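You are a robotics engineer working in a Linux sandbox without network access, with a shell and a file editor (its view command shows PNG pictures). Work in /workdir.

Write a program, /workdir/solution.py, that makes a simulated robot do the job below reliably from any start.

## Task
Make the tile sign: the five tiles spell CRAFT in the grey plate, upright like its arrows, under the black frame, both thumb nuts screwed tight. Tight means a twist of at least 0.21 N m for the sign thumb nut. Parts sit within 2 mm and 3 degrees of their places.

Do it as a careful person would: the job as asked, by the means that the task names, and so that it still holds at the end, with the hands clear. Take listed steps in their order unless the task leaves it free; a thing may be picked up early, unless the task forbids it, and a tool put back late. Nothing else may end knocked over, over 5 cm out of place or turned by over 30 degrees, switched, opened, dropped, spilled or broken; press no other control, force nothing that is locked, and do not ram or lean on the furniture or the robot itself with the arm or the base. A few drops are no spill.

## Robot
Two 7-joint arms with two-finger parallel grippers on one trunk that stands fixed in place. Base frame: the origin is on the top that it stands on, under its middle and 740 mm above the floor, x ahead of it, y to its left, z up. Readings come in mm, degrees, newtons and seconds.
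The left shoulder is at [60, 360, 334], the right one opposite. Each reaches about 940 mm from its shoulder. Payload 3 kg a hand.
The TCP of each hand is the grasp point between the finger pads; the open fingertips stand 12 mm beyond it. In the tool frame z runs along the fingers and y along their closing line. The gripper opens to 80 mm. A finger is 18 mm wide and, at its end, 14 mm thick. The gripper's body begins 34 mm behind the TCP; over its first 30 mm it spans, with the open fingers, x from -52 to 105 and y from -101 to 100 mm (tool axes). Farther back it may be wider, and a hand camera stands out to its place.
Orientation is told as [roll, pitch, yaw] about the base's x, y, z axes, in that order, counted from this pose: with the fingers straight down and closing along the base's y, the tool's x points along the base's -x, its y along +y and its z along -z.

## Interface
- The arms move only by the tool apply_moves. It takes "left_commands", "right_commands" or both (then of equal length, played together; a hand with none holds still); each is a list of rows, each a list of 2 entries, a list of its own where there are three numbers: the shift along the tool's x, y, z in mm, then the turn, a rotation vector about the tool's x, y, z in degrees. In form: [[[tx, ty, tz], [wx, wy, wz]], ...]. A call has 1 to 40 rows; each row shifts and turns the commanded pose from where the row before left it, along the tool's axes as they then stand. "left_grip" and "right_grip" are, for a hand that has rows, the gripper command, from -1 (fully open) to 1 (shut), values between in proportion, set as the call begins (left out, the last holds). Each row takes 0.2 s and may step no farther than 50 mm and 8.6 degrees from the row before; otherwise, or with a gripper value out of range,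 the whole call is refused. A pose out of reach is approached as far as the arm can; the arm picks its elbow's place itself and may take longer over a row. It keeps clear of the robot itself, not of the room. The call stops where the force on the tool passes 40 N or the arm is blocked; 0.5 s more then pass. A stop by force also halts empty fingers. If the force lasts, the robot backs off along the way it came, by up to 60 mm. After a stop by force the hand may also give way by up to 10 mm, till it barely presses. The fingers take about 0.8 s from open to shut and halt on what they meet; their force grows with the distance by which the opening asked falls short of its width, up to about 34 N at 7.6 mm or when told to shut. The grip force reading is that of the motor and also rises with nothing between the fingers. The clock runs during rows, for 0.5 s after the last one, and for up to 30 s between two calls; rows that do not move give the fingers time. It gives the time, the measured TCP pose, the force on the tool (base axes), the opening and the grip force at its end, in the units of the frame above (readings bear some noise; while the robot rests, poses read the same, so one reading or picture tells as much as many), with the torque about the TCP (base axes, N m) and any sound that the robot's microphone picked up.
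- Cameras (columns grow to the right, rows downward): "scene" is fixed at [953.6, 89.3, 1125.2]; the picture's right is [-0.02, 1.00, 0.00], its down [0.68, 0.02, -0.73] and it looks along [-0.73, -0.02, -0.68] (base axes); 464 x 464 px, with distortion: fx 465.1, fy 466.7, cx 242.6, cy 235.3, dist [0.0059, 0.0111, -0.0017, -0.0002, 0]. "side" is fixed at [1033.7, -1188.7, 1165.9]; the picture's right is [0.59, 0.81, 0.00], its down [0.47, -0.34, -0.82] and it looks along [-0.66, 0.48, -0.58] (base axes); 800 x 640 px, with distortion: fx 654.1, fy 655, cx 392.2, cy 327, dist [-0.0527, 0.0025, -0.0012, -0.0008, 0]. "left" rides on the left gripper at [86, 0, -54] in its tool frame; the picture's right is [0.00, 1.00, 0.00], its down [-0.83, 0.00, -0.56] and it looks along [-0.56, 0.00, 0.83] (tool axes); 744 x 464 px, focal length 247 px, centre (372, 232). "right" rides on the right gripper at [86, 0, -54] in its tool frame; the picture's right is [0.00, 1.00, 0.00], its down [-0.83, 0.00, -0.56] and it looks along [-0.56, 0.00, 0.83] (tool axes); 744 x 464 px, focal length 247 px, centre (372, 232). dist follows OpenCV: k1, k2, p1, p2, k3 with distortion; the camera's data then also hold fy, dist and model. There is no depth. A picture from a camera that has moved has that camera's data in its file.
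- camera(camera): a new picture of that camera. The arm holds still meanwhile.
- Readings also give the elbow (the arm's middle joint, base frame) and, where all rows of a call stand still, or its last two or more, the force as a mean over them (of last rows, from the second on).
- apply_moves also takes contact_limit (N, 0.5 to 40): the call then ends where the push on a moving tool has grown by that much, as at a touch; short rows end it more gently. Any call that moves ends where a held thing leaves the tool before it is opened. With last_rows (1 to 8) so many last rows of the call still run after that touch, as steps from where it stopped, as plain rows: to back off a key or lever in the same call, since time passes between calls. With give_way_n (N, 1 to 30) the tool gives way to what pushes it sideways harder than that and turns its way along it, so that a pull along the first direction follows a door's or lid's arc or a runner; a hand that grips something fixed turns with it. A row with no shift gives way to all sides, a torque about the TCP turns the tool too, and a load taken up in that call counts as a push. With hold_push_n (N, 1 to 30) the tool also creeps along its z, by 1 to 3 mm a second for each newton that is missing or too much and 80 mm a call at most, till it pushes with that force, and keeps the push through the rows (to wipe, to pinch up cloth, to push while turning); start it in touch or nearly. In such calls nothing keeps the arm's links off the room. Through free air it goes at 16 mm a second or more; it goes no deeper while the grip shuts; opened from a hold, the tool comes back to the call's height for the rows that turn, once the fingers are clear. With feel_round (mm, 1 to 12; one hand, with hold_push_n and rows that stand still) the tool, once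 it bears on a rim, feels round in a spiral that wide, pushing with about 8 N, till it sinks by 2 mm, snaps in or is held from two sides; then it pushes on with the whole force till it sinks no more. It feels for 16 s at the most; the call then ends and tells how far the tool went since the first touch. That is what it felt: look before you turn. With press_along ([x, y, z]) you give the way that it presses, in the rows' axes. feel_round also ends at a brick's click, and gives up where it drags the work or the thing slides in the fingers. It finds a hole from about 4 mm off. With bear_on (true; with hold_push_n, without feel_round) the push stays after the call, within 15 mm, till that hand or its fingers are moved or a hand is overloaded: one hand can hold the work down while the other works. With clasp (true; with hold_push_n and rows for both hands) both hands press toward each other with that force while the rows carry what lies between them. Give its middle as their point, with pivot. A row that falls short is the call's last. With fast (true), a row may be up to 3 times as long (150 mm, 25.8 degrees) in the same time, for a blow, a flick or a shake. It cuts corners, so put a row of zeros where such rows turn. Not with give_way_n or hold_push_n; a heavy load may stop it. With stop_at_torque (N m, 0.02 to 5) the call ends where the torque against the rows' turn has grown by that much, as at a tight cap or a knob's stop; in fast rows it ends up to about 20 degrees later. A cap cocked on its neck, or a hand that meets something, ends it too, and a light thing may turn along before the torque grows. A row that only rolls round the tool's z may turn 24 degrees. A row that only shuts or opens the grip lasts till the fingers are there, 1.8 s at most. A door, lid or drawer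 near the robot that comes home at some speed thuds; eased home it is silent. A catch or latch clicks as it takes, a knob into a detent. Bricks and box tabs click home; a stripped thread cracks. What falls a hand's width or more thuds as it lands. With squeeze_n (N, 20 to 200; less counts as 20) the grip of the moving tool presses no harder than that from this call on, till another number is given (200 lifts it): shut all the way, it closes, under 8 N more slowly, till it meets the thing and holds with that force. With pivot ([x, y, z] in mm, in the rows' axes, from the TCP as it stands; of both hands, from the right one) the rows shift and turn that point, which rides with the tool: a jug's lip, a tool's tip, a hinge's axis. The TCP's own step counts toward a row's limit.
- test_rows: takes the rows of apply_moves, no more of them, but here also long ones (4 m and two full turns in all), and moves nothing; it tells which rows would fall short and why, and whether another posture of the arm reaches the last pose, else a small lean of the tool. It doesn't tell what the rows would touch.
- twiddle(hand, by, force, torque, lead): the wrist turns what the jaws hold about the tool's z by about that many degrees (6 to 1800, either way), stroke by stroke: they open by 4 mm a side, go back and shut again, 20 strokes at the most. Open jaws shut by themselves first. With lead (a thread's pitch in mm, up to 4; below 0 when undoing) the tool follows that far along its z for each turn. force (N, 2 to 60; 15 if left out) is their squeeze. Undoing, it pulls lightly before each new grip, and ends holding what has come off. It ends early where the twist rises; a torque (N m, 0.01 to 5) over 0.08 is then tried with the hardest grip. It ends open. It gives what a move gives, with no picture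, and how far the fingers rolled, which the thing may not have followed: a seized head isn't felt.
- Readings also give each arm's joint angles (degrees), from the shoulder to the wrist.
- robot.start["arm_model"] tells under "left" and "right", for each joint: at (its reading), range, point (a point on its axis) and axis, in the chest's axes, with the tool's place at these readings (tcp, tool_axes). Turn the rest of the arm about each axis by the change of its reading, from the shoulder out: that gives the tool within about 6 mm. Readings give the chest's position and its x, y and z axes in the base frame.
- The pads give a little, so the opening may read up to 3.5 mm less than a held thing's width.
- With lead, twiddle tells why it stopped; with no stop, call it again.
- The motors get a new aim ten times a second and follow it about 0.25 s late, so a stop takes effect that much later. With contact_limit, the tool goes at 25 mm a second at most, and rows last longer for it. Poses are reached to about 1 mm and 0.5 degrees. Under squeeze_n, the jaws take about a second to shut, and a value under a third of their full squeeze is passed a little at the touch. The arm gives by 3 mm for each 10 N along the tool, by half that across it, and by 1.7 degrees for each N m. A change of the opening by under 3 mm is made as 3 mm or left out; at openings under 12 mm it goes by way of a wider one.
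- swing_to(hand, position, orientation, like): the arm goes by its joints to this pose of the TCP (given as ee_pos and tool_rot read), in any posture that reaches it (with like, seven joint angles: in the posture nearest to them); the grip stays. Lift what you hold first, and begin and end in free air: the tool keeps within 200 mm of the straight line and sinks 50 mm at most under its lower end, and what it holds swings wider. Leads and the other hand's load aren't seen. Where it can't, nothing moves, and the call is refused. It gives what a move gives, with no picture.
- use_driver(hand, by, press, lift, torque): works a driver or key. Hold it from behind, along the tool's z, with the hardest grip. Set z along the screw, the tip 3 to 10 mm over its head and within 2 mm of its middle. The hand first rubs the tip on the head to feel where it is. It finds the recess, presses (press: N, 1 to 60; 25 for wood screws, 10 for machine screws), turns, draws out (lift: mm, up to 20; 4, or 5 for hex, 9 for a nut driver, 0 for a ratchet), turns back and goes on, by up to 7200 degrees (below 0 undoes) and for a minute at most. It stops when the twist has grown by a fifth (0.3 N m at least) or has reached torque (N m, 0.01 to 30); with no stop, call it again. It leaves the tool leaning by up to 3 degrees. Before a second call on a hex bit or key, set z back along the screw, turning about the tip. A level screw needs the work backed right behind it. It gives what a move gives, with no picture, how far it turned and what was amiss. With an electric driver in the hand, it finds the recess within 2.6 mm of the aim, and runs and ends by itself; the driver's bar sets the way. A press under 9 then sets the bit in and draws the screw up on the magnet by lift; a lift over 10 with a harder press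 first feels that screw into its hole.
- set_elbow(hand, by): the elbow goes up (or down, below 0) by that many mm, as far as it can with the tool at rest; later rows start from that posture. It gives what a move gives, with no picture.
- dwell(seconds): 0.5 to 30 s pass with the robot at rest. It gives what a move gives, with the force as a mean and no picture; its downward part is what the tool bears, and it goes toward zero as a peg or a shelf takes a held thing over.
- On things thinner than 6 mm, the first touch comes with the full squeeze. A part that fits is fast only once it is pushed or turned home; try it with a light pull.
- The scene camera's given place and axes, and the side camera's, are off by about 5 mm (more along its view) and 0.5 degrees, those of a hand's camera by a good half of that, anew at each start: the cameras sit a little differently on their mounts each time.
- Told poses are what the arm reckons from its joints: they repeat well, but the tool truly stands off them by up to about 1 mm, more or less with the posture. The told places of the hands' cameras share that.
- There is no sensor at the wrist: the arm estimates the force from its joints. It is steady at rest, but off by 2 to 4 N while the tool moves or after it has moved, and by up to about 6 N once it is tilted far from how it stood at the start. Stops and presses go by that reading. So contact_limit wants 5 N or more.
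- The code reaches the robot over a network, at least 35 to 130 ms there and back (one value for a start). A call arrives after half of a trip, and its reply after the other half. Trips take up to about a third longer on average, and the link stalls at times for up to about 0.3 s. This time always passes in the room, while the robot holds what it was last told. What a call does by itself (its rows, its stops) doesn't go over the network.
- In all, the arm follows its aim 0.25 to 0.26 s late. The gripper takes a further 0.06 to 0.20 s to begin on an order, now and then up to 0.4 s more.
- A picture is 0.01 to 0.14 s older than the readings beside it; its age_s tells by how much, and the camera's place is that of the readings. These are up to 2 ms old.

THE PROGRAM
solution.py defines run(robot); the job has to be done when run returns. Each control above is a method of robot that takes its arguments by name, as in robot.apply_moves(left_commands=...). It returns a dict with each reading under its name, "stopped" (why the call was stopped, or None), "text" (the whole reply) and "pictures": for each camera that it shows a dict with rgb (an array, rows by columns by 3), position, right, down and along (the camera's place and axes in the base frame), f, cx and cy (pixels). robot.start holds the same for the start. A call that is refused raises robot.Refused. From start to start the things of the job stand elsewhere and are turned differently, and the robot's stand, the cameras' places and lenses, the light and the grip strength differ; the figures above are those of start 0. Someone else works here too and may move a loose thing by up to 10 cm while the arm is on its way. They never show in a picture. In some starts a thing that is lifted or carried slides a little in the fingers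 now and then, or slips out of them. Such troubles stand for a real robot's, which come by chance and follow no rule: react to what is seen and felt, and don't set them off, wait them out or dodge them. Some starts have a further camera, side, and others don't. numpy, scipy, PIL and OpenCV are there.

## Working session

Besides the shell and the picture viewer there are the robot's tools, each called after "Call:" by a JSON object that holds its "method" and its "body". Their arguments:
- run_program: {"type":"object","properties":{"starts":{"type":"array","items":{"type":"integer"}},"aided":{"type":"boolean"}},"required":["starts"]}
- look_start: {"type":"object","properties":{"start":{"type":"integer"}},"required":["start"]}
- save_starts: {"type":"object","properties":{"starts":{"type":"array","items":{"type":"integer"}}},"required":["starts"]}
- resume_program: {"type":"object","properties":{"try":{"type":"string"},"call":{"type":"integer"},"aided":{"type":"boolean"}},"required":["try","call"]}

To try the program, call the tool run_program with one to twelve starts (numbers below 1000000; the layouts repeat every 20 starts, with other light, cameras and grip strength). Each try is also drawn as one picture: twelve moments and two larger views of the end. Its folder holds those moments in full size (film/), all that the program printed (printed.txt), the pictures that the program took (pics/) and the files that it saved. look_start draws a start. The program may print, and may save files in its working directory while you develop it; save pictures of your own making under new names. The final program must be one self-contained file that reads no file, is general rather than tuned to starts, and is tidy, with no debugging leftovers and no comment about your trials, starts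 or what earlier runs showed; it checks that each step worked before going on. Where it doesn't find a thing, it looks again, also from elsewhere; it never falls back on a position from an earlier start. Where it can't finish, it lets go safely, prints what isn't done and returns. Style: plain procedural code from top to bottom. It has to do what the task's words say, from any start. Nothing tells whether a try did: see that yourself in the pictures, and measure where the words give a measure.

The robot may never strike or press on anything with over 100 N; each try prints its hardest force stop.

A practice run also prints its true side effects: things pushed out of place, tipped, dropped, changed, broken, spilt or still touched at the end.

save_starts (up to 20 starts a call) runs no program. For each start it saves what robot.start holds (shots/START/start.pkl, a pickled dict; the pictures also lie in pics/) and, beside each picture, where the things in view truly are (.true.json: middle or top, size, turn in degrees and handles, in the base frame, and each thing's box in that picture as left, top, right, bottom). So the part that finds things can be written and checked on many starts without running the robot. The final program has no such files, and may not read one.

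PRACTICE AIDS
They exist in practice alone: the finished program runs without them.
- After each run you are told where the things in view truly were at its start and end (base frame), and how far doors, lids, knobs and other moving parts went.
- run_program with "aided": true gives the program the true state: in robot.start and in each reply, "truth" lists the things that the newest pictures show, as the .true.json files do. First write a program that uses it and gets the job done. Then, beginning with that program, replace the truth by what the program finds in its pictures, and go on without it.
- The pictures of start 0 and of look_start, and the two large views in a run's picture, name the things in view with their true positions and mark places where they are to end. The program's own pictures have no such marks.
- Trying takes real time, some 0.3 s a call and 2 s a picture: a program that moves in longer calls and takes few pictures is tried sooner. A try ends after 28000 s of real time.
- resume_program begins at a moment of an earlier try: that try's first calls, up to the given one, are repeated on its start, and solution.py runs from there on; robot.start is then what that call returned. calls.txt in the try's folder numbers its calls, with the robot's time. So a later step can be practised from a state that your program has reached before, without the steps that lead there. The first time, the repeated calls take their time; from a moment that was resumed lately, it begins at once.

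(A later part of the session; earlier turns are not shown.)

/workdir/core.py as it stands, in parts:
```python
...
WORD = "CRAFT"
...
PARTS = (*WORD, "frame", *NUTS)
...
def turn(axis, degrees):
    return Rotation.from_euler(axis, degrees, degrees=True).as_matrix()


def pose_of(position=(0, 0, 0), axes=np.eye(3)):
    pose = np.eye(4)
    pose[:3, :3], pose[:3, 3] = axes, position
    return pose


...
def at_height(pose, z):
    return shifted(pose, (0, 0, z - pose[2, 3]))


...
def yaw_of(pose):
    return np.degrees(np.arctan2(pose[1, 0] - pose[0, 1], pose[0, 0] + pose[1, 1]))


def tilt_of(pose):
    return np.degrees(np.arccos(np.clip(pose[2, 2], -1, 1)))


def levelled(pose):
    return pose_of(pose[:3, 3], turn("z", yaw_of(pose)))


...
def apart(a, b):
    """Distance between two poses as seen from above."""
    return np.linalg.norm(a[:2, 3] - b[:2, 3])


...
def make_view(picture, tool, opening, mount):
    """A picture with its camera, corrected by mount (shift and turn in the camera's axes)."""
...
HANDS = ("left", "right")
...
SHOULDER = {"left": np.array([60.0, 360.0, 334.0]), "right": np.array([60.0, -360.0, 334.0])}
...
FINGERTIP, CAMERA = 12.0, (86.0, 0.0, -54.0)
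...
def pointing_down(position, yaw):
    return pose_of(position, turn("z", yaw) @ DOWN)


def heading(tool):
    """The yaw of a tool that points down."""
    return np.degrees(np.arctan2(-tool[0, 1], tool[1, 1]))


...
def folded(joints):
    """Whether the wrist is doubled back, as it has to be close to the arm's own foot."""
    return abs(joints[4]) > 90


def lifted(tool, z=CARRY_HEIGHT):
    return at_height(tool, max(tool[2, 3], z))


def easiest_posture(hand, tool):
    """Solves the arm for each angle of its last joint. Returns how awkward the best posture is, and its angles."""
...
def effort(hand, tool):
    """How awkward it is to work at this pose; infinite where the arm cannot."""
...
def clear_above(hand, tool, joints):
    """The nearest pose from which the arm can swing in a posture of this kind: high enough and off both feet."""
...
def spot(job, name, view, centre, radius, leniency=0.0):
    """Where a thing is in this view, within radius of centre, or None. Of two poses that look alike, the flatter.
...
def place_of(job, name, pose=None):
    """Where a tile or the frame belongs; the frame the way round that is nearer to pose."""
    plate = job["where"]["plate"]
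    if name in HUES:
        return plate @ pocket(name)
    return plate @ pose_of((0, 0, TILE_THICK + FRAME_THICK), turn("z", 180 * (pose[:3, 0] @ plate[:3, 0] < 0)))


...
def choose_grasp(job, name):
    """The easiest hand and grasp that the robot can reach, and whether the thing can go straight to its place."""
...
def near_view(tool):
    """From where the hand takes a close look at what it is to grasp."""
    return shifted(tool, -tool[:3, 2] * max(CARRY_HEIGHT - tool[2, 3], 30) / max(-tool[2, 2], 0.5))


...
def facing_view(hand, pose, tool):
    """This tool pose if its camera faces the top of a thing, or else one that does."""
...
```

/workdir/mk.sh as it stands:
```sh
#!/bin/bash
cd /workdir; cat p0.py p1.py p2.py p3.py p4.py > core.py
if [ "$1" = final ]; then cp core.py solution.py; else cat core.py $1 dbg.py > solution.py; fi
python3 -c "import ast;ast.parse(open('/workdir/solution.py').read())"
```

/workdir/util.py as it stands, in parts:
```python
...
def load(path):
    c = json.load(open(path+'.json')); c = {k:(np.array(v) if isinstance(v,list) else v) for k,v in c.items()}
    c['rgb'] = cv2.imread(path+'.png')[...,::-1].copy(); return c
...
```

```bash
cd /workdir && paste <(grep camera runs/041_start302/calls.txt | cut -d' ' -f1-2) <(ls runs/041_start302/pics/*.png | grep -v 000_ | xargs -n1 basename); cat runs/041_start302/pics/249_left.json; cat res.py; ./lg 042_start302 200 | grep -n "REFUSED\|>bring" | cut -c1-200
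```

```text
2 5.2	003_left.png
4 15.3	006_right.png
7 28.1	011_left.png
9 31.1	013_left.png
11 34.3	016_left.png
13 37.6	018_left.png
16 45.5	022_right.png
18 52.8	025_right.png
20 56.1	027_right.png
22 59.1	030_right.png
28 63.6	036_right.png
37 73.6	047_right.png
40 76.5	050_right.png
48 85.3	060_right.png
55 90.4	068_right.png
64 99.0	078_right.png
76 110.3	092_right.png
84 119.1	101_left.png
93 129.1	112_left.png
99 135.2	118_left.png
106 142.0	126_left.png
115 151.3	137_left.png
121 157.1	143_left.png
135 170.1	159_left.png
142 175.6	166_left.png
151 185.3	176_left.png
157 191.4	183_left.png
162 197.2	188_left.png
176 213.6	204_right.png
179 215.9	207_right.png
182 217.9	210_right.png
194 228.5	223_right.png
200 233.6	229_right.png
203 235.8	232_right.png
206 237.8	236_right.png
210 241.4	240_right.png
218 255.8	249_left.png
{"position": [350.9, 36.2, 189.4], "right": [-0.0529, -0.9986, 0.0021], "down": [-0.8279, 0.0451, 0.559], "along": [-0.5584, 0.0278, -0.8291], "f": 247.1, "cx": 372.0, "cy": 232.0, "age_s": 0.084}# usage: res.py RUN (end | viewcall) [code]  -> builds a solution.py that resumes
import sys,pickle,glob,base64,zlib,subprocess
run=glob.glob('/workdir/runs/%03d_*'%int(sys.argv[1]))[0] if sys.argv[1].isdigit() else '/workdir/runs/'+sys.argv[1]
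end=pickle.load(open(run+'/job.pkl','rb'))
job=end if sys.argv[2]=='end' else dict(pickle.load(open(run+'/v%03d.pkl'%int(sys.argv[2]),'rb'))['job'],bare=end['bare'])
code=sys.argv[3] if len(sys.argv)>3 else 'work(job)'
blob=base64.b64encode(zlib.compress(pickle.dumps(job))).decode()
open('/workdir/x_res.py','w').write(f'''

def run(robot):
    import pickle,base64,zlib
    job=begin(robot) if 'left_ee_pos' in robot.start else begin(type('R',(),dict(start=robot.dwell(seconds=0.5))))
    job['robot']=robot
    job.update(pickle.loads(zlib.decompress(base64.b64decode("{blob}"))))
'''+''.join('    '+l+'\n' for l in code.split('\n')))
subprocess.run(['/workdir/mk.sh','x_res.py'])
45:>bring  C  
103:>bring  R  
144:>bring  A  
208:>bring  F  
243:>bring  T  
274:>bring  frame  
453:>bring  first nut  
467:   #228 REFUSED swing_to it found no way there; nothing moved
468:   #229 REFUSED swing_to it found no way there; nothing moved
470:   #231 REFUSED swing_to it found no way there; nothing moved
471:   #232 REFUSED swing_to it found no way there; nothing moved
473:   #234 REFUSED swing_to it found no way there; nothing moved
582:>bring  second nut  
607:   #326 REFUSED swing_to it found no way there; nothing moved
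609:   #328 REFUSED swing_to it found no way there; nothing moved
610:   #329 REFUSED swing_to it found no way there; nothing moved
```

View /workdir/runs/041_start302/pics/249_left.png

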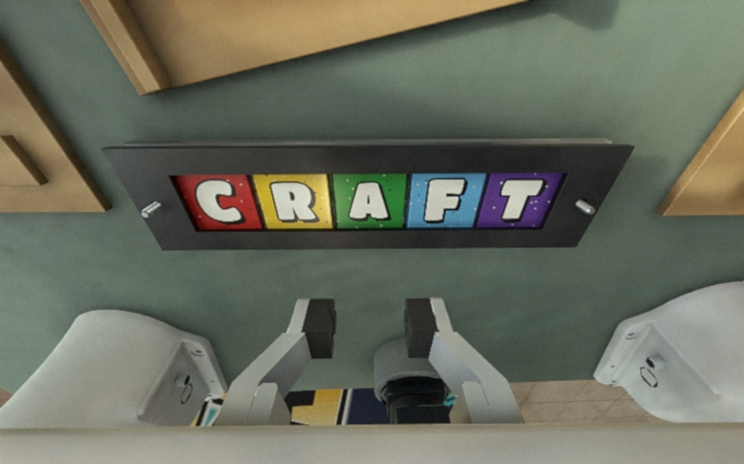

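```bash
cd /workdir && ./lg 042_start302 220 | sed -n '436,490p;596,615p' | grep -v "^ *fit"
```

```text
  see_frame_in_hand  left = True T[-0.0 -31.8 2.2|-179.9 t0.3]P[264.3 41.1 38.9|86.8 t0.2][]
   #207 252s l apply T[295.6 38.9 33.4|-93.1 t0.2] w17.8 q [ 46  18   5 154 -11   8 -31] F [0.8, -0.4, -1.2] M-0.02 G36  
  sink  left 33.50 8 = -0.10 
  #208 253s l apply T[296.0 38.9 33.1|-93.1 t0.2] w30.1 q [ 46  18   5 154 -11   8 -31] F [0.4, -0.6, 0.1] M0.03 G0  
  #209 254s l apply T[295.9 38.8 66.2|-93.1 t0.3] w30.1 q [ 43  11   9 156  -8  13 -34] F [0.5, -2.0, -1.4] M-0.05 G0  
 lay_frame  = True 
  #210 255s r apply T[251.7 -173.5 134.6|87.1 t0.2] w80.1 q [ -30   16   84  151  146  -31 -184] F [0.5, -1.9, 0.0] M-0.36 G0  
  #211 261s r swing T[429.7 -390.2 540.0|-0.0 t0.1] w80.1 q [ -5 -32   0 119   0  93  -5] F [-0.2, -1.1, -0.9] M-0.21 G0  
  #212 262s l apply T[296.1 38.9 134.7|-93.1 t0.4] w30.1 q [ 41  -2  13 157   1  25 -40] F [0.9, 1.1, -1.6] M-0.03 G0  
  #213 265s l swing T[264.1 40.6 134.9|176.8 t0.2] w30.1 q [  54   -5    4  160    0   25 -126] F [0.7, 0.3, -0.7] M-0.10 G0  
  spot  frame v214 [263.81  40.7   31.11] 25 = P[263.6 40.6 26.9|86.9 t0.0] 
 check_frame  left frame = True 
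bring  = True 
>bring  first nut  
 >pick_up  first nut
  choose_grasp  first nut = (left T[0.0 0.0 3.0|-150.0 t0.0] True) 
  #216 267s l apply T[264.1 40.6 135.0|176.9 t0.2] w42.0 q [  54   -5    4  160    0   25 -126] F [0.5, 0.1, -0.8] M-0.10 G0  
  #217 271s l swing T[305.4 437.4 135.2|-150.0 t0.3] w42.0 q [  59   12  -85  152 -154  -29  -19] F [-0.3, -1.0, -0.8] M-0.10 G0  
  #219 272s l apply T[305.2 437.2 65.9|-150.0 t0.2] w42.0 q [  22   18  -52  155 -130  -19  -46] F [-0.6, -0.8, -1.1] M0.15 G0  
  spot  first nut v220 [305.32 436.6   20.25] 25 = P[304.7 434.2 22.9|0.0 t0.0] 
  #222 274s l apply T[305.0 434.4 66.0|-150.0 t0.2] w42.0 q [  22   18  -52  156 -130  -19  -46] F [1.0, 0.6, -0.4] M0.21 G0  
  #224 276s l apply T[304.5 433.8 39.8|-150.1 t0.1] w42.0 q [   6   20  -38  157 -120  -14  -59] F [-1.1, -0.7, 0.3] M-0.01 G0  
  #225 277s l apply T[304.7 433.9 26.0|-150.0 t0.2] w42.0 q [  -8   20  -25  158 -116   -9  -66] F [-0.2, 0.0, -0.3] M0.17 G0  
  #226 278s l apply T[304.9 434.0 26.0|-150.0 t0.2] w28.7 q [  -8   20  -25  158 -116   -9  -66] F [0.0, 0.0, -0.4] M0.16 G36 [] 
 pick_up  = (left True) 
 >set_nut  left
   #227 279s l apply T[304.2 434.6 134.7|-150.1 t0.2] w28.7 q [  60   13  -86  153 -153  -29  -20] F [0.4, -0.5, -2.9] M-0.10 G35  
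   #228 REFUSED swing_to it found no way there; nothing moved
   #229 REFUSED swing_to it found no way there; nothing moved
   #230 282s l swing T[449.4 289.8 134.8|-155.4 t19.9] w28.7 q [  69   14  -71  146 -120  -17  -29] F [-1.3, -0.5, -1.7] M0.06 G36  
   #231 REFUSED swing_to it found no way there; nothing moved
   #232 REFUSED swing_to it found no way there; nothing moved
   #233 283s l swing T[498.6 162.0 142.3|-156.7 t28.9] w28.7 q [ 67  14 -51 143 -92  -4 -42] F [-0.6, -1.6, -2.4] M0.08 G36  
   #234 REFUSED swing_to it found no way there; nothing moved
   #235 285s l swing T[452.5 -4.0 146.6|-152.4 t25.2] w28.7 q [ 67  13 -25 139 -47  14 -62] F [-0.4, -1.1, -1.1] M0.03 G36  
   #236 288s l swing T[255.5 -118.3 135.6|-153.1 t0.1] w28.7 q [ 63  13   4 134  -2  32 -84] F [0.4, -0.5, -1.1] M0.09 G35  
   #238 289s l apply T[254.8 -118.1 77.9|-153.2 t0.1] w28.7 q [ 66  21   2 134  -1  25 -84] F [-1.7, 0.0, -1.4] M-0.07 G36  
   see_in_hand  left v239 = True T[-0.9 -0.4 3.1|-150.0 t0.0]
   see_plate  v239 = True P[263.2 41.7 11.0|-92.7 t0.0]
  sight_load  left T[254.9 -118.0 78.0|-153.0 t0.0] = True 
   #240 290s l apply T[255.2 -118.5 64.8|-151.8 t0.2] w28.7 q [ 66  23   2 134  -1  23 -83] F [0.1, -0.1, 0.7] M-0.04 G36  
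   #241 291s l apply T[255.0 -118.5 60.7|-153.3 t0.1] w28.7 q [ 66  24   2 133  -2  23 -84] F [-0.5, -0.9, -0.1] M0.17 G36  
  line_up  left T[254.7 -118.4 60.6|-153.2 t0.0] = None 
   #242 293s l apply T[254.6 -118.2 50.6|-153.3 t0.1] w28.3 q [ 66  25   2 133  -2  22 -84] F [0.2, -0.7, 0.6] M0.13 G36  STOP row 7 (left hand): touch was asked; the commanded pose now li
  sink  left 48.08 9 = 2.52 
  #243 294s l apply T[254.6 -118.2 50.6|-153.3 t0.1] w40.6 q [ 66  25   2 133  -2  22 -84] F [0.3, -0.6, 0.2] M0.15 G0  
  #244 294s l apply T[255.0 -118.7 80.7|-153.3 t0.1] w40.6 q [ 65  21   3 134  -2  25 -84] F [-0.9, -0.7, -1.6] M-0.05 G0  
 set_nut  = True 
   #245 296s l apply T[255.3 -118.6 80.4|171.8 t0.1] w40.6 q [  57   21   10  134   -8   26 -114] F [-0.2, -1.2, -0.1] M-0.09 G0  
  choose_grasp  second nut = (left T[0.0 0.0 3.0|-120.0 t0.0] True) 
  #315 432s l apply T[262.3 -273.1 65.9|-169.9 t0.2] w40.9 q [ 62  42  11 100 -12  40 -90] F [-0.4, 0.3, -0.7] M0.02 G0  
  #317 435s l apply T[278.0 -359.1 65.6|-120.0 t0.1] w40.9 q [ 71  56   3  71  -3  53 -45] F [0.0, -1.1, -0.6] M0.02 G0  
  spot  second nut v318 [ 277.7  -359.02   22.64] 25 = P[278.0 -358.7 23.1|-0.0 t0.0] 
  #320 437s l apply T[278.1 -359.2 65.8|-120.0 t0.1] w40.9 q [ 71  56   3  71  -3  53 -45] F [0.3, -1.1, -0.6] M0.02 G0  
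  #322 438s l apply T[278.2 -359.4 39.6|-120.0 t0.2] w40.9 q [ 71  59   3  70  -3  51 -45] F [-0.5, 0.4, -0.8] M0.03 G0  
  #323 439s l apply T[277.6 -358.6 26.1|-120.0 t0.1] w40.9 q [ 71  61   3  69  -4  50 -45] F [-0.3, -1.2, 0.6] M-0.01 G0  
  #324 440s l apply T[277.6 -358.6 26.2|-120.0 t0.1] w28.3 q [ 71  61   3  69  -4  50 -45] F [-0.3, -1.1, 0.7] M0.00 G36 [] 
 pick_up  = (left True) 
 >set_nut  left
   #325 442s l apply T[337.8 -324.4 135.0|-120.0 t0.0] w28.3 q [ 66  47   2  77  -2  56 -51] F [-0.2, -1.1, -1.5] M-0.21 G36  
   #326 REFUSED swing_to it found no way there; nothing moved
   #327 444s l swing T[469.6 -181.8 205.1|-55.6 t50.3] w28.3 q [ 16  30  41 114  77  13 -69] F [-0.9, -0.2, -2.5] M0.23 G36  
   #328 REFUSED swing_to it found no way there; nothing moved
   #329 REFUSED swing_to it found no way there; nothing moved
   #330 446s l swing T[472.6 -90.9 189.0|-31.5 t45.2] w28.3 q [  5  24  48 123  96   3 -73] F [0.3, -1.7, -2.0] M0.31 G36  
   #331 448s l swing T[271.8 202.1 134.9|27.5 t0.2] w28.3 q [-36  13  81 151 154 -30 -85] F [-0.4, -2.0, -1.7] M-0.15 G36  
   #333 449s l apply T[272.0 202.0 78.2|27.4 t0.2] w28.3 q [ -8  18  56 153 135 -22 -64] F [0.0, 0.1, -1.0] M-0.08 G36  
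```

```bash
cd /workdir && cat > off.py <<'EOF'
import json,sys
from PIL import Image
exec(open('/workdir/core.py').read())
np.set_printoptions(suppress=True,precision=2,linewidth=200)
def F(x):
    if x is None: return None
    if x[2, 2] < 0: return 'T[%.1f %.1f %.1f|%.1f t%.1f]' % (*x[:3, 3], heading(x), 180 - tilt_of(x))
    return 'P[%.1f %.1f %.1f|%.1f t%.1f]' % (*x[:3, 3], yaw_of(x), tilt_of(x))
def pv(path,op=80,mount=np.zeros(6)):
    p=json.load(open(path+'.json')); p['rgb']=np.array(Image.open(path+'.png').convert('RGB'))
    a=np.radians(34.0)
    C=np.array([[0,1,0],[-np.cos(a),0,-np.sin(a)],[-np.sin(a),0,np.cos(a)]])
    W=np.array([p['right'],p['down'],p['along']])
    u,_,v=np.linalg.svd(W.T@C); R=u@v
    tool=pose_of(np.array(p['position'])-R@np.array(CAMERA),R)
    return make_view(p,tool,op,mount)
def blank():
    return {"where": {}, "done": [], "screwed": {}, "tried": [], "parked": set(),"flipped": dict.fromkeys(PARTS, False),"held": dict.fromkeys(HANDS), "grasp": {}}
EOF
cat > /tmp/a.py <<'EOF'
exec(open('/workdir/off.py').read())
job=blank()
for n,y in (('003_left',300),('006_right',-300)):
    v=pv('/workdir/runs/041_start302/pics/'+n); print(F(v['tool']))
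    for name in ['plate',*PARTS]:
        if name in job['where']: continue
        p=spot(job,name,v,(390,y,11 if name=='plate' else 22),300)
        if p is not None: job['where'][name]=p; print(name,F(p),job['flipped'].get(name))
EOF
python3 /tmp/a.py
```

```text
T[461.2 300.2 300.9|-179.9 t0.1]
plate P[263.3 43.1 4.7|-92.8 t0.2] False
R P[307.0 309.2 21.0|-93.3 t0.0] False
A P[402.0 394.4 21.8|-2.6 t0.0] False
T P[397.1 304.4 20.7|-93.4 t0.0] False
frame P[410.4 61.0 19.5|98.2 t0.0] False
first nut P[307.4 435.4 20.7|-0.0 t9.8] True
T[460.7 -300.2 300.8|-179.8 t0.2]
C P[359.0 -265.1 21.4|177.0 t0.0] False
F P[355.5 -354.9 23.1|-92.9 t0.0] False
second nut P[262.5 -273.2 21.9|-0.0 t0.0] False
```

View /workdir/runs/041_start302/pics/003_left.png

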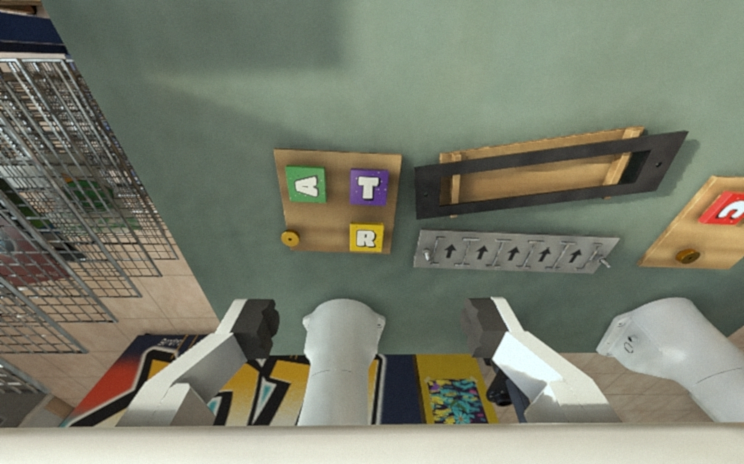

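```bash
cd /workdir && cat >> /tmp/a.py <<'EOF'
import pickle
pickle.dump(job,open('/tmp/j302.pkl','wb'))
v=pv('/workdir/runs/041_start302/pics/249_left'); print(F(v['tool']))
job['aim']={'left':v['tool']}; job['parked']={'right'}
for n in WORD: job['where'][n]=place_of(job,n)
job['where']['plate']=at_height(levelled(job['where']['plate']),11)
job['where']['frame']=place_of(job,'frame',job['where']['frame'])
park=lambda *a:None
some_posture_reaches=lambda *a:True
name='first nut'
for k in range(20):
    hand,grasp,direct=choose_grasp(job,name)
    old=job['where'][name]
    job['tried'].append((hand,old@grasp))
    post=facing_view(hand,old,near_view(old@grasp))
    j=easiest_posture(hand,lifted(post))[1]
    above=clear_above(hand,post,j) if j is not None else None
    print(hand,F(old@grasp),F(post),j,F(above),None if above is None else easiest_posture(hand,above))
EOF
python3 /tmp/a.py
```

```text
T[461.2 300.2 300.9|-179.9 t0.1]
plate P[263.3 43.1 4.7|-92.8 t0.2] False
R P[307.0 309.2 21.0|-93.3 t0.0] False
A P[402.0 394.4 21.8|-2.6 t0.0] False
T P[397.1 304.4 20.7|-93.4 t0.0] False
frame P[410.4 61.0 19.5|98.2 t0.0] False
first nut P[307.4 435.4 20.7|-0.0 t9.8] True
T[460.7 -300.2 300.8|-179.8 t0.2]
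C P[359.0 -265.1 21.4|177.0 t0.0] False
F P[355.5 -354.9 23.1|-92.9 t0.0] False
second nut P[262.5 -273.2 21.9|-0.0 t0.0] False
T[265.0 40.6 135.4|177.0 t0.1]
left T[307.9 435.2 23.6|150.1 t9.8] T[314.5 432.1 66.0|150.1 t9.8] [-26.1   21.47  22.04 144.59 150.88 -27.03  -7.5 ] T[314.5 432.1 135.0|150.1 t9.8] (inf, None)
left T[307.9 435.2 23.6|-29.9 t9.8] T[314.5 432.1 66.0|-29.9 t9.8] [ -29.16   21.87   25.66  144.98  148.15  -27.5  -184.5 ] T[314.5 432.1 135.0|-29.9 t9.8] (inf, None)
left T[307.9 435.2 23.6|179.7 t9.8] T[314.5 432.1 66.0|179.7 t9.8] [-26.1   21.47  22.04 144.59 150.88 -27.03  22.5 ] T[314.5 432.1 135.0|179.7 t9.8] (inf, None)
left T[307.9 435.2 23.6|-0.3 t9.8] T[314.5 432.1 66.0|-0.3 t9.8] [ -26.1    21.47   22.04  144.59  150.88  -27.03 -157.5 ] T[314.5 432.1 135.0|-0.3 t9.8] (inf, None)
left T[307.9 435.2 23.6|120.4 t9.8] T[314.5 432.1 66.0|120.4 t9.8] [-26.1   21.47  22.04 144.59 150.88 -27.03 -37.5 ] T[314.5 432.1 135.0|120.4 t9.8] (inf, None)
left T[307.9 435.2 23.6|-59.6 t9.8] T[314.5 432.1 66.0|-59.6 t9.8] [  29.82   27.27  -48.22  144.8  -149.37  -27.28   75.  ] T[314.5 432.1 135.0|-59.6 t9.8] (inf, None)
left T[307.9 435.2 23.6|29.6 t9.8] T[314.5 432.1 66.0|29.6 t9.8] [ -26.1    21.47   22.04  144.59  150.88  -27.03 -127.5 ] T[314.5 432.1 135.0|29.6 t9.8] (inf, None)
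left T[307.9 435.2 23.6|-150.4 t9.8] T[314.5 432.1 66.0|-150.4 t9.8] [-26.1   21.47  22.04 144.59 150.88 -27.03  52.5 ] T[314.5 432.1 135.0|-150.4 t9.8] (inf, None)
left T[307.9 435.2 23.6|90.3 t9.8] T[314.5 432.1 66.0|90.3 t9.8] [-26.1   21.47  22.04 144.59 150.88 -27.03 -67.5 ] T[314.5 432.1 135.0|90.3 t9.8] (inf, None)
left T[307.9 435.2 23.6|59.9 t9.8] T[314.5 432.1 66.0|59.9 t9.8] [-26.1   21.47  22.04 144.59 150.88 -27.03 -97.5 ] T[314.5 432.1 135.0|59.9 t9.8] (inf, None)
left T[307.9 435.2 23.6|-120.1 t9.8] T[314.5 432.1 66.0|-120.1 t9.8] [-24.57  21.31  20.23 144.4  152.23 -26.82  81.  ] T[314.5 432.1 135.0|-120.1 t9.8] (inf, None)
left T[307.9 435.2 23.6|-89.7 t9.8] T[314.5 432.1 66.0|-89.7 t9.8] [  29.82   27.27  -48.22  144.8  -149.37  -27.28   45.  ] T[314.5 432.1 135.0|-89.7 t9.8] (inf, None)
left T[307.9 435.2 23.6|150.1 t9.8] T[314.5 432.1 66.0|150.1 t9.8] [-26.1   21.47  22.04 144.59 150.88 -27.03  -7.5 ] T[314.5 432.1 135.0|150.1 t9.8] (inf, None)
left T[307.9 435.2 23.6|-29.9 t9.8] T[314.5 432.1 66.0|-29.9 t9.8] [ -29.16   21.87   25.66  144.98  148.15  -27.5  -184.5 ] T[314.5 432.1 135.0|-29.9 t9.8] (inf, None)
left T[307.9 435.2 23.6|179.7 t9.8] T[314.5 432.1 66.0|179.7 t9.8] [-26.1   21.47  22.04 144.59 150.88 -27.03  22.5 ] T[314.5 432.1 135.0|179.7 t9.8] (inf, None)
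left T[307.9 435.2 23.6|-0.3 t9.8] T[314.5 432.1 66.0|-0.3 t9.8] [ -26.1    21.47   22.04  144.59  150.88  -27.03 -157.5 ] T[314.5 432.1 135.0|-0.3 t9.8] (inf, None)
left T[307.9 435.2 23.6|120.4 t9.8] T[314.5 432.1 66.0|120.4 t9.8] [-26.1   21.47  22.04 144.59 150.88 -27.03 -37.5 ] T[314.5 432.1 135.0|120.4 t9.8] (inf, None)
left T[307.9 435.2 23.6|-59.6 t9.8] T[314.5 432.1 66.0|-59.6 t9.8] [  29.82   27.27  -48.22  144.8  -149.37  -27.28   75.  ] T[314.5 432.1 135.0|-59.6 t9.8] (inf, None)
left T[307.9 435.2 23.6|29.6 t9.8] T[314.5 432.1 66.0|29.6 t9.8] [ -26.1    21.47   22.04  144.59  150.88  -27.03 -127.5 ] T[314.5 432.1 135.0|29.6 t9.8] (inf, None)
left T[307.9 435.2 23.6|-150.4 t9.8] T[314.5 432.1 66.0|-150.4 t9.8] [-26.1   21.47  22.04 144.59 150.88 -27.03  52.5 ] T[314.5 432.1 135.0|-150.4 t9.8] (inf, None)
```

```bash
cd /workdir && cat > /tmp/b.py <<'EOF'
exec(open('/workdir/off.py').read())
hand='left'
print('upright')
for r in range(205,330,5):
    row=[]
    for bearing in (-60,0,30):
      for yaw in (0,90,180,270):
        p=SHOULDER[hand][:2]+r*np.array([np.cos(np.radians(bearing)),np.sin(np.radians(bearing))])
        t=pointing_down((*p,26),yaw)
        if not np.isfinite(effort(hand,t)): row.append(' - '); continue
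        j=easiest_posture(hand,lifted(t))[1]
        a=clear_above(hand,t,j); k=easiest_posture(hand,a)[1]
        row.append(('F' if folded(j) else 'n')+('X' if k is None else 'F' if folded(k) else 'n')+'%d'%(round(apart(a,t)/10)))
    print(r,' '.join(row))
print('leaning')
for r in range(205,400,10):
    row=[]
    for lean in (-25,-10,10,25):
      for ax in 'xy':
        p=SHOULDER[hand][:2]+r*np.array([1,0])
        t=pointing_down((*p,26),30); t[:3,:3]=turn(ax,lean)@t[:3,:3]; t=near_view(t)
        if not np.isfinite(effort(hand,t)): row.append(' - '); continue
        j=easiest_posture(hand,lifted(t))[1]
        a=clear_above(hand,t,j); k=easiest_posture(hand,a)[1]
        row.append(('F' if folded(j) else 'n')+('X' if k is None else 'F' if folded(k) else 'n')+'%d'%(round(apart(a,t)/10)))
    print(r,' '.join(row))
EOF
python3 /tmp/b.py; sed -n 1,400p runs/041_start305/calls.txt | awk '{printf "%s ", substr($3,1,2)} END {print ""}'; sed -n 401,800p runs/041_start305/calls.txt | awk '{printf "%s ", substr($3,1,2)} END {print ""}'
```

```text
upright
205  -   -   -   -   -   -   -   -   -   -   -   - 
210  -   -   -   -   -   -   -   -   -   -   -   - 
215 FF0 FF0 FF0 FF0 FF0 FF0 FF0 FF0 FF0 FF0 FF0 FF0
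220 FF0 FF0 FF0 FF0 FF0 FF0 FF0 FF0 FF0 FF0 FF0 FF0
225 FF0 FF0 FF0 FF0 FF0 FF0 FF0 FF0 FF0 FF0 FF0 FF0
230 FF0 FF0 FF0 FF0 FF0 FF0 FF0 FF0 FF0 FF0 FF0 FF0
235 FF0 FF0 FF0 FF0 FF0 FF0 FF0 FF0 FF0 FF0 FF0 FF0
240 FF0 FF0 FF0 FF0 FF0 FF0 FF0 FF0 FF0 FF0 FF0 FF0
245 FF0 FF0 FF0 FF0 FF0 FF0 FF0 FF0 FF0 FF0 FF0 FF0
250 FF0 FF0 FF0 FF0 FF0 FF0 FF0 FF0 FF0 FF0 FF0 FF0
255 FF0 FF0 FF0 FF0 FF0 FF0 FF0 FF0 FF0 FF0 FF0 FF0
260 FF0 FF0 FF0 FF0 FF0 FF0 FF0 FF0 FF0 FF0 FF0 FF0
265 FF0 FF0 FF0 FF0 FF0 FF0 FF0 FF0 FF0 FF0 FF0 FF0
270 FF0 FF0 FF0 FF0 FF0 FF0 FF0 FF0 FF0 FF0 FF0 FF0
275 FF0 FF0 FF0 FF0 FF0 FF0 FF0 FF0 FF0 FF0 FF0 FF0
280 FF0 FF0 FF0 FF0 FF0 FF0 FF0 FF0 FF0 FF0 FF0 FF0
285 FF0 FF0 FF0 FF0 FF0 FF0 FF0 FF0 FF0 FF0 FF0 FF0
290 FF0 FF0 FF0 FF0 FF0 FF0 FF0 FF0 FF0 FF0 FF0 FF0
295 nn2 nn2 nn2 nn2 FF0 FF0 FF0 FF0 nn4 FF0 FF0 FF0
300 nn2 nn3 nn2 nn2 nn4 nn4 nn4 nn4 nn4 nn4 FF0 nn4
305 nn1 nn1 nn1 nn1 nn3 nn3 nn3 nn3 nn3 nn3 nn3 nn3
310 nn1 nn2 nn1 nn1 nn3 nn3 nn3 nn3 nn3 nn3 nn2 nn3
315 nn0 nn0 nn0 nn0 nn2 nn2 nn2 nn2 nn2 nn2 nn2 nn2
320 nn0 nn1 nn0 nn0 nn2 nn2 nn2 nn2 nn2 nn2 nn1 nn2
325 nn0 nn1 nn1 nn0 nn1 nn1 nn1 nn1 nn1 nn1 nn1 nn1
leaning
205 FX0  -   -   -   -  FX0 FX0 nn2
215 FX0  -  FF0  -  FF0 FX0 FX0 nn1
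225 FX0  -  FF0  -  FF0 FX0 FX0 nn0
235 FX0  -  FF0  -  FF0 FX0 FX0 nn0
245 FX0  -  FF0 FF0 FF0 FX0 FX0 nn0
255 FX0  -  FF0 FF0 FF0 nn4 FX0 nn0
265 FX0  -  FF0 FF0 FF0 nn3 FX0 nn0
275 nn3 FF1 FF0 FF0 FF0 nn2 nn3 nn0
285 nn2 FF0 FF0 FF0 FF0 nn1 nn2 nn0
295 nn1 FF0 nn4 FF0 nn4 nn0 nn1 nn0
305 nn0 FF0 nn3 FF0 nn3 nn0 nn0 nn0
315 nn0 FF0 nn2 FF0 nn2 nn0 nn0 nn0
325 nn0 FF0 nn1 FF0 nn1 nn0 nn0 nn0
335 nn0 FF0 nn0 nn5 nn0 nn0 nn0 nn0
345 nn0 FF0 nn0 nn4 nn0 nn0 nn0 nn0
355 nn0 FF0 nn0 nn3 nn0 nn0 nn0 nn0
365 nn0 FF0 nn0 nn2 nn0 nn0 nn0 nn0
375 nn0 FF0 nn0 nn1 nn0 nn0 nn0 nn0
385 nn0 FF0 nn0 nn0 nn0 nn0 nn0 nn0
395 nn0 FF0 nn0 nn0 nn0 nn0 nn0 nn0
s s s s s s s s s s s s s s s s s s s s s s s s s s s s s s s s s s s s s s s s s s s s s s s s s s s s s s s s s s s s s s s s s s s s s s s s s s s s s s s s s s s s s s s s s s s s s s s s s s s s s s s s s s s s s s s s s s s s s s s s s s s s s s s s s s s s s s s s s s s s s s s s s s s s s s s s s s s s s s s s s s s s s s s s s s s s s s s s s s s s s s s s s s s s s s s s s s s s s s s s s s s s s s s s s s s s s s s s s s s s s s s s s s s s s s s s s s s s s s s s s s s s s s s s s s s s s s s s s s s s s s s s s s s s s s s s s s s s s s s s s s s s s s s s s s s s s s s s s s s s s s s s s s s s s s s s s s s s s s s s s s s s s s s s s s s s s s s s s s s s s s s s s s s s s s s s s s s s s s s s s s s s s s s s s s s s s s s s s s s s s s s s s s s s s s s s s s s s s s s s 
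s s s s s s s s s s s s s s s s s s s s s s s s s s s s s s s s s s s s s s s s s s s s s s s s s s s s s s s s s s s s s s s s s s s s s s s s s s s s s s s s s s s s s s s s s s s s s s s s s s s s s s s s s s s s s s s s s s s s s s s s s s s s s s s s s s s s s s s s s s s s s s s s s s s s s s s s s s s s s s s s s s s s s s s s s s s s s s s s s s s s s s s s s s s s s s s s s s s s s s s s s s s s s s s s s s s s s s s s s s s s s s s s s s s s s s s s s s s s s s s s s s s s s s s s s s s s s s s s s s s s s s s s s s s s s s s s s s s s s s s s s s s s s s s s s s s s s s s s s s s s s s s s s s s s s s s s s s s s s s s s s s s s s s s s s s s s s s s s s s s s s s s s s s s s s s s s s s s s s s s s s s s s s s s s s s s s s s s s s s s s s s s s s s s s s s 
```

```bash
cd /workdir && cat > /tmp/c.py <<'EOF'
import glob,sys
exec(open('/workdir/off.py').read())
run=sys.argv[1]
calls=[l.split() for l in open('/workdir/runs/%s/calls.txt'%run) if 'camera' in l]
for c,f in zip(calls,sorted(x for x in glob.glob('/workdir/runs/%s/pics/*.png'%run) if '/000_' not in x)):
    print(c[0],c[1],f.split('/')[-1][:-4],F(pv(f[:-4])['tool']))
EOF
python3 /tmp/c.py 041_start305
```

```text
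2 5.3 003_left T[459.4 299.6 300.3|180.0 t0.1]
4 15.9 006_right T[459.9 -300.0 300.1|179.9 t0.1]
7 28.3 011_left T[240.2 32.6 135.5|19.8 t0.3]
9 31.4 013_left T[237.7 -37.9 135.9|-70.1 t0.3]
11 34.5 016_left T[237.8 -36.9 135.5|-160.2 t0.2]
13 37.9 018_left T[240.1 32.7 135.9|109.9 t0.2]
16 46.3 022_right T[246.0 30.7 135.8|-23.1 t0.4]
18 53.6 025_right T[248.0 100.6 135.3|-113.6 t0.5]
20 56.8 027_right T[247.8 101.0 135.2|156.7 t0.1]
22 59.8 030_right T[246.3 30.3 134.8|66.6 t0.2]
28 64.6 036_right T[366.7 -264.4 66.8|0.5 t0.2]
37 74.9 047_right T[248.8 146.7 66.5|88.8 t0.3]
40 77.9 051_right T[248.9 146.5 66.2|138.4 t0.1]
48 87.5 060_right T[248.9 145.8 66.3|88.5 t0.2]
55 92.9 068_right T[273.8 279.3 66.3|89.4 t0.1]
64 101.5 079_right T[247.1 88.4 66.4|88.4 t0.2]
67 104.7 082_right T[247.4 88.9 67.0|138.8 t0.2]
75 113.9 092_right T[247.5 87.6 66.3|88.4 t0.5]
83 122.7 101_left T[365.9 369.4 66.7|-0.3 t0.4]
94 133.6 113_left T[245.3 31.0 67.2|-91.3 t0.5]
108 147.0 129_left T[246.5 32.1 67.2|-91.3 t0.0]
116 155.7 138_right T[368.9 -355.1 66.1|90.5 t0.1]
127 166.3 150_right T[245.1 -28.0 66.5|88.6 t0.2]
130 169.3 153_right T[244.6 -27.6 66.0|138.4 t0.1]
138 178.3 162_right T[245.8 -28.5 65.8|88.8 t0.5]
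145 184.5 170_right T[365.5 279.6 66.2|89.3 t0.4]
154 194.4 180_right T[242.7 -85.4 66.9|88.7 t0.0]
157 197.4 183_right T[242.7 -85.2 66.1|138.6 t0.1]
165 206.8 192_right T[243.8 -85.5 65.9|88.6 t0.5]
170 212.6 197_right T[375.8 10.7 135.8|-176.3 t0.3]
184 228.8 213_left T[251.0 245.6 101.6|-91.4 t0.3]
187 231.2 216_left T[250.8 245.7 101.7|-91.4 t0.3]
192 235.0 221_left T[250.9 245.7 101.7|-91.4 t0.3]
201 242.9 231_left T[251.3 244.3 101.6|-91.4 t0.3]
204 245.3 234_left T[251.3 244.2 101.7|-91.4 t0.3]
209 249.1 239_left T[251.3 244.2 101.6|-91.4 t0.3]
226 264.1 257_left T[251.4 244.3 101.7|-91.4 t0.3]
229 266.4 260_left T[251.3 244.3 101.7|-91.4 t0.3]
234 270.2 266_left T[251.3 244.3 101.7|-91.4 t0.3]
243 278.3 275_left T[251.3 244.2 101.7|-91.4 t0.3]
246 280.7 278_left T[251.3 244.3 101.7|-91.4 t0.3]
249 282.7 282_left T[251.3 244.2 101.7|-91.4 t0.3]
266 297.8 300_left T[251.3 244.2 101.7|-91.4 t0.3]
269 300.1 303_left T[251.3 244.3 101.7|-91.4 t0.3]
274 304.0 308_left T[251.3 244.2 101.6|-91.4 t0.3]
283 312.2 317_left T[251.3 244.3 101.6|-91.4 t0.3]
286 314.6 321_left T[251.3 244.2 101.6|-91.4 t0.3]
291 318.4 326_left T[251.3 244.3 101.6|-91.4 t0.3]
304 329.8 339_left T[251.3 244.3 101.6|-91.4 t0.3]
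307 332.1 343_left T[251.3 244.3 101.7|-91.4 t0.3]
310 334.3 346_left T[251.3 244.3 101.6|-91.4 t0.3]
314 337.9 350_left T[251.3 244.3 101.6|-91.4 t0.3]
322 352.4 359_right T[246.6 29.1 135.8|178.8 t0.5]
327 355.3 364_right T[247.9 29.7 135.5|178.7 t0.4]
341 372.5 379_left T[249.6 244.5 102.0|-91.4 t0.5]
344 374.9 382_left T[249.5 244.5 102.0|-91.3 t0.5]
347 377.0 385_left T[249.5 244.5 102.0|-91.3 t0.5]
356 384.9 394_left T[250.2 243.2 101.8|-91.3 t0.5]
359 387.3 397_left T[250.1 243.2 101.8|-91.3 t0.5]
364 391.1 403_left T[250.1 243.2 101.8|-91.3 t0.5]
381 406.7 420_left T[250.1 243.2 101.8|-91.3 t0.5]
384 409.0 423_left T[250.1 243.2 101.8|-91.3 t0.5]
389 412.9 429_left T[250.2 243.2 101.8|-91.3 t0.5]
406 427.9 446_left T[250.2 243.2 101.8|-91.3 t0.5]
409 430.3 449_left T[250.1 243.2 101.9|-91.3 t0.5]
416 435.9 457_left T[250.1 243.2 101.8|-91.3 t0.5]
433 451.1 474_left T[250.2 243.2 101.8|-91.3 t0.5]
436 453.5 477_left T[250.1 243.2 101.8|-91.3 t0.5]
441 457.3 483_left T[250.1 243.3 101.8|-91.3 t0.5]
458 472.2 500_left T[250.1 243.2 101.8|-91.3 t0.5]
461 474.6 503_left T[250.1 243.2 101.8|-91.3 t0.5]
464 476.6 506_left T[250.1 243.2 101.8|-91.3 t0.5]
477 488.3 520_left T[250.1 243.2 101.8|-91.3 t0.5]
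480 490.6 523_left T[250.1 243.2 101.8|-91.3 t0.5]
487 496.1 530_left T[250.1 243.2 101.8|-91.3 t0.5]
493 501.5 536_left T[250.1 243.2 101.8|-91.3 t0.5]
501 514.7 545_right T[246.8 28.2 135.7|178.5 t0.4]
506 517.7 550_right T[248.0 28.7 135.5|178.9 t0.4]
520 535.0 564_left T[250.2 243.9 101.8|-91.3 t0.3]
523 537.3 567_left T[249.9 243.9 101.8|-91.3 t0.3]
528 541.1 573_left T[249.9 243.9 101.8|-91.3 t0.3]
543 554.8 588_left T[250.2 242.7 101.9|-91.3 t0.3]
546 557.2 591_left T[250.1 242.6 102.0|-91.3 t0.3]
553 562.7 598_left T[250.2 242.6 101.9|-91.3 t0.3]
557 566.4 602_left T[250.2 242.6 102.0|-91.3 t0.3]
563 571.6 609_left T[249.9 241.9 101.6|-91.3 t0.3]
566 573.9 612_left T[249.8 241.9 101.6|-91.3 t0.3]
569 576.1 615_left T[249.9 241.9 101.6|-91.3 t0.3]
580 585.9 626_left T[249.9 241.9 101.6|-91.3 t0.3]
583 588.3 629_left T[249.9 241.9 101.6|-91.3 t0.3]
590 593.8 636_left T[249.9 241.9 101.6|-91.3 t0.3]
596 599.3 643_left T[249.9 241.9 101.6|-91.3 t0.3]
604 613.0 651_right T[246.3 26.6 135.2|178.6 t0.0]
610 621.1 657_right T[238.9 405.5 66.6|-180.0 t0.4]
619 629.7 667_right T[248.1 186.3 78.1|148.7 t0.2]
630 640.9 678_right T[247.5 187.1 81.8|40.7 t0.2]
632 643.3 680_right T[247.6 187.2 82.2|-168.8 t0.2]
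723 826.9 776_right T[247.4 186.6 77.8|40.5 t0.2]
725 829.3 778_right T[247.2 186.8 78.3|-169.0 t0.2]
733 840.1 786_left T[268.2 -321.1 66.9|-120.0 t0.2]
738 844.0 791_left T[323.2 -364.7 67.1|-120.0 t0.2]
747 852.3 800_left T[241.9 -132.9 78.0|-150.7 t0.2]
756 861.3 809_left T[241.3 -133.3 82.8|169.7 t0.5]
758 863.8 811_left T[240.9 -133.5 83.1|-39.7 t0.4]
786 936.7 841_left T[239.5 -132.7 77.7|169.9 t0.1]
788 939.2 843_left T[239.3 -133.6 78.7|-39.5 t0.1]
```

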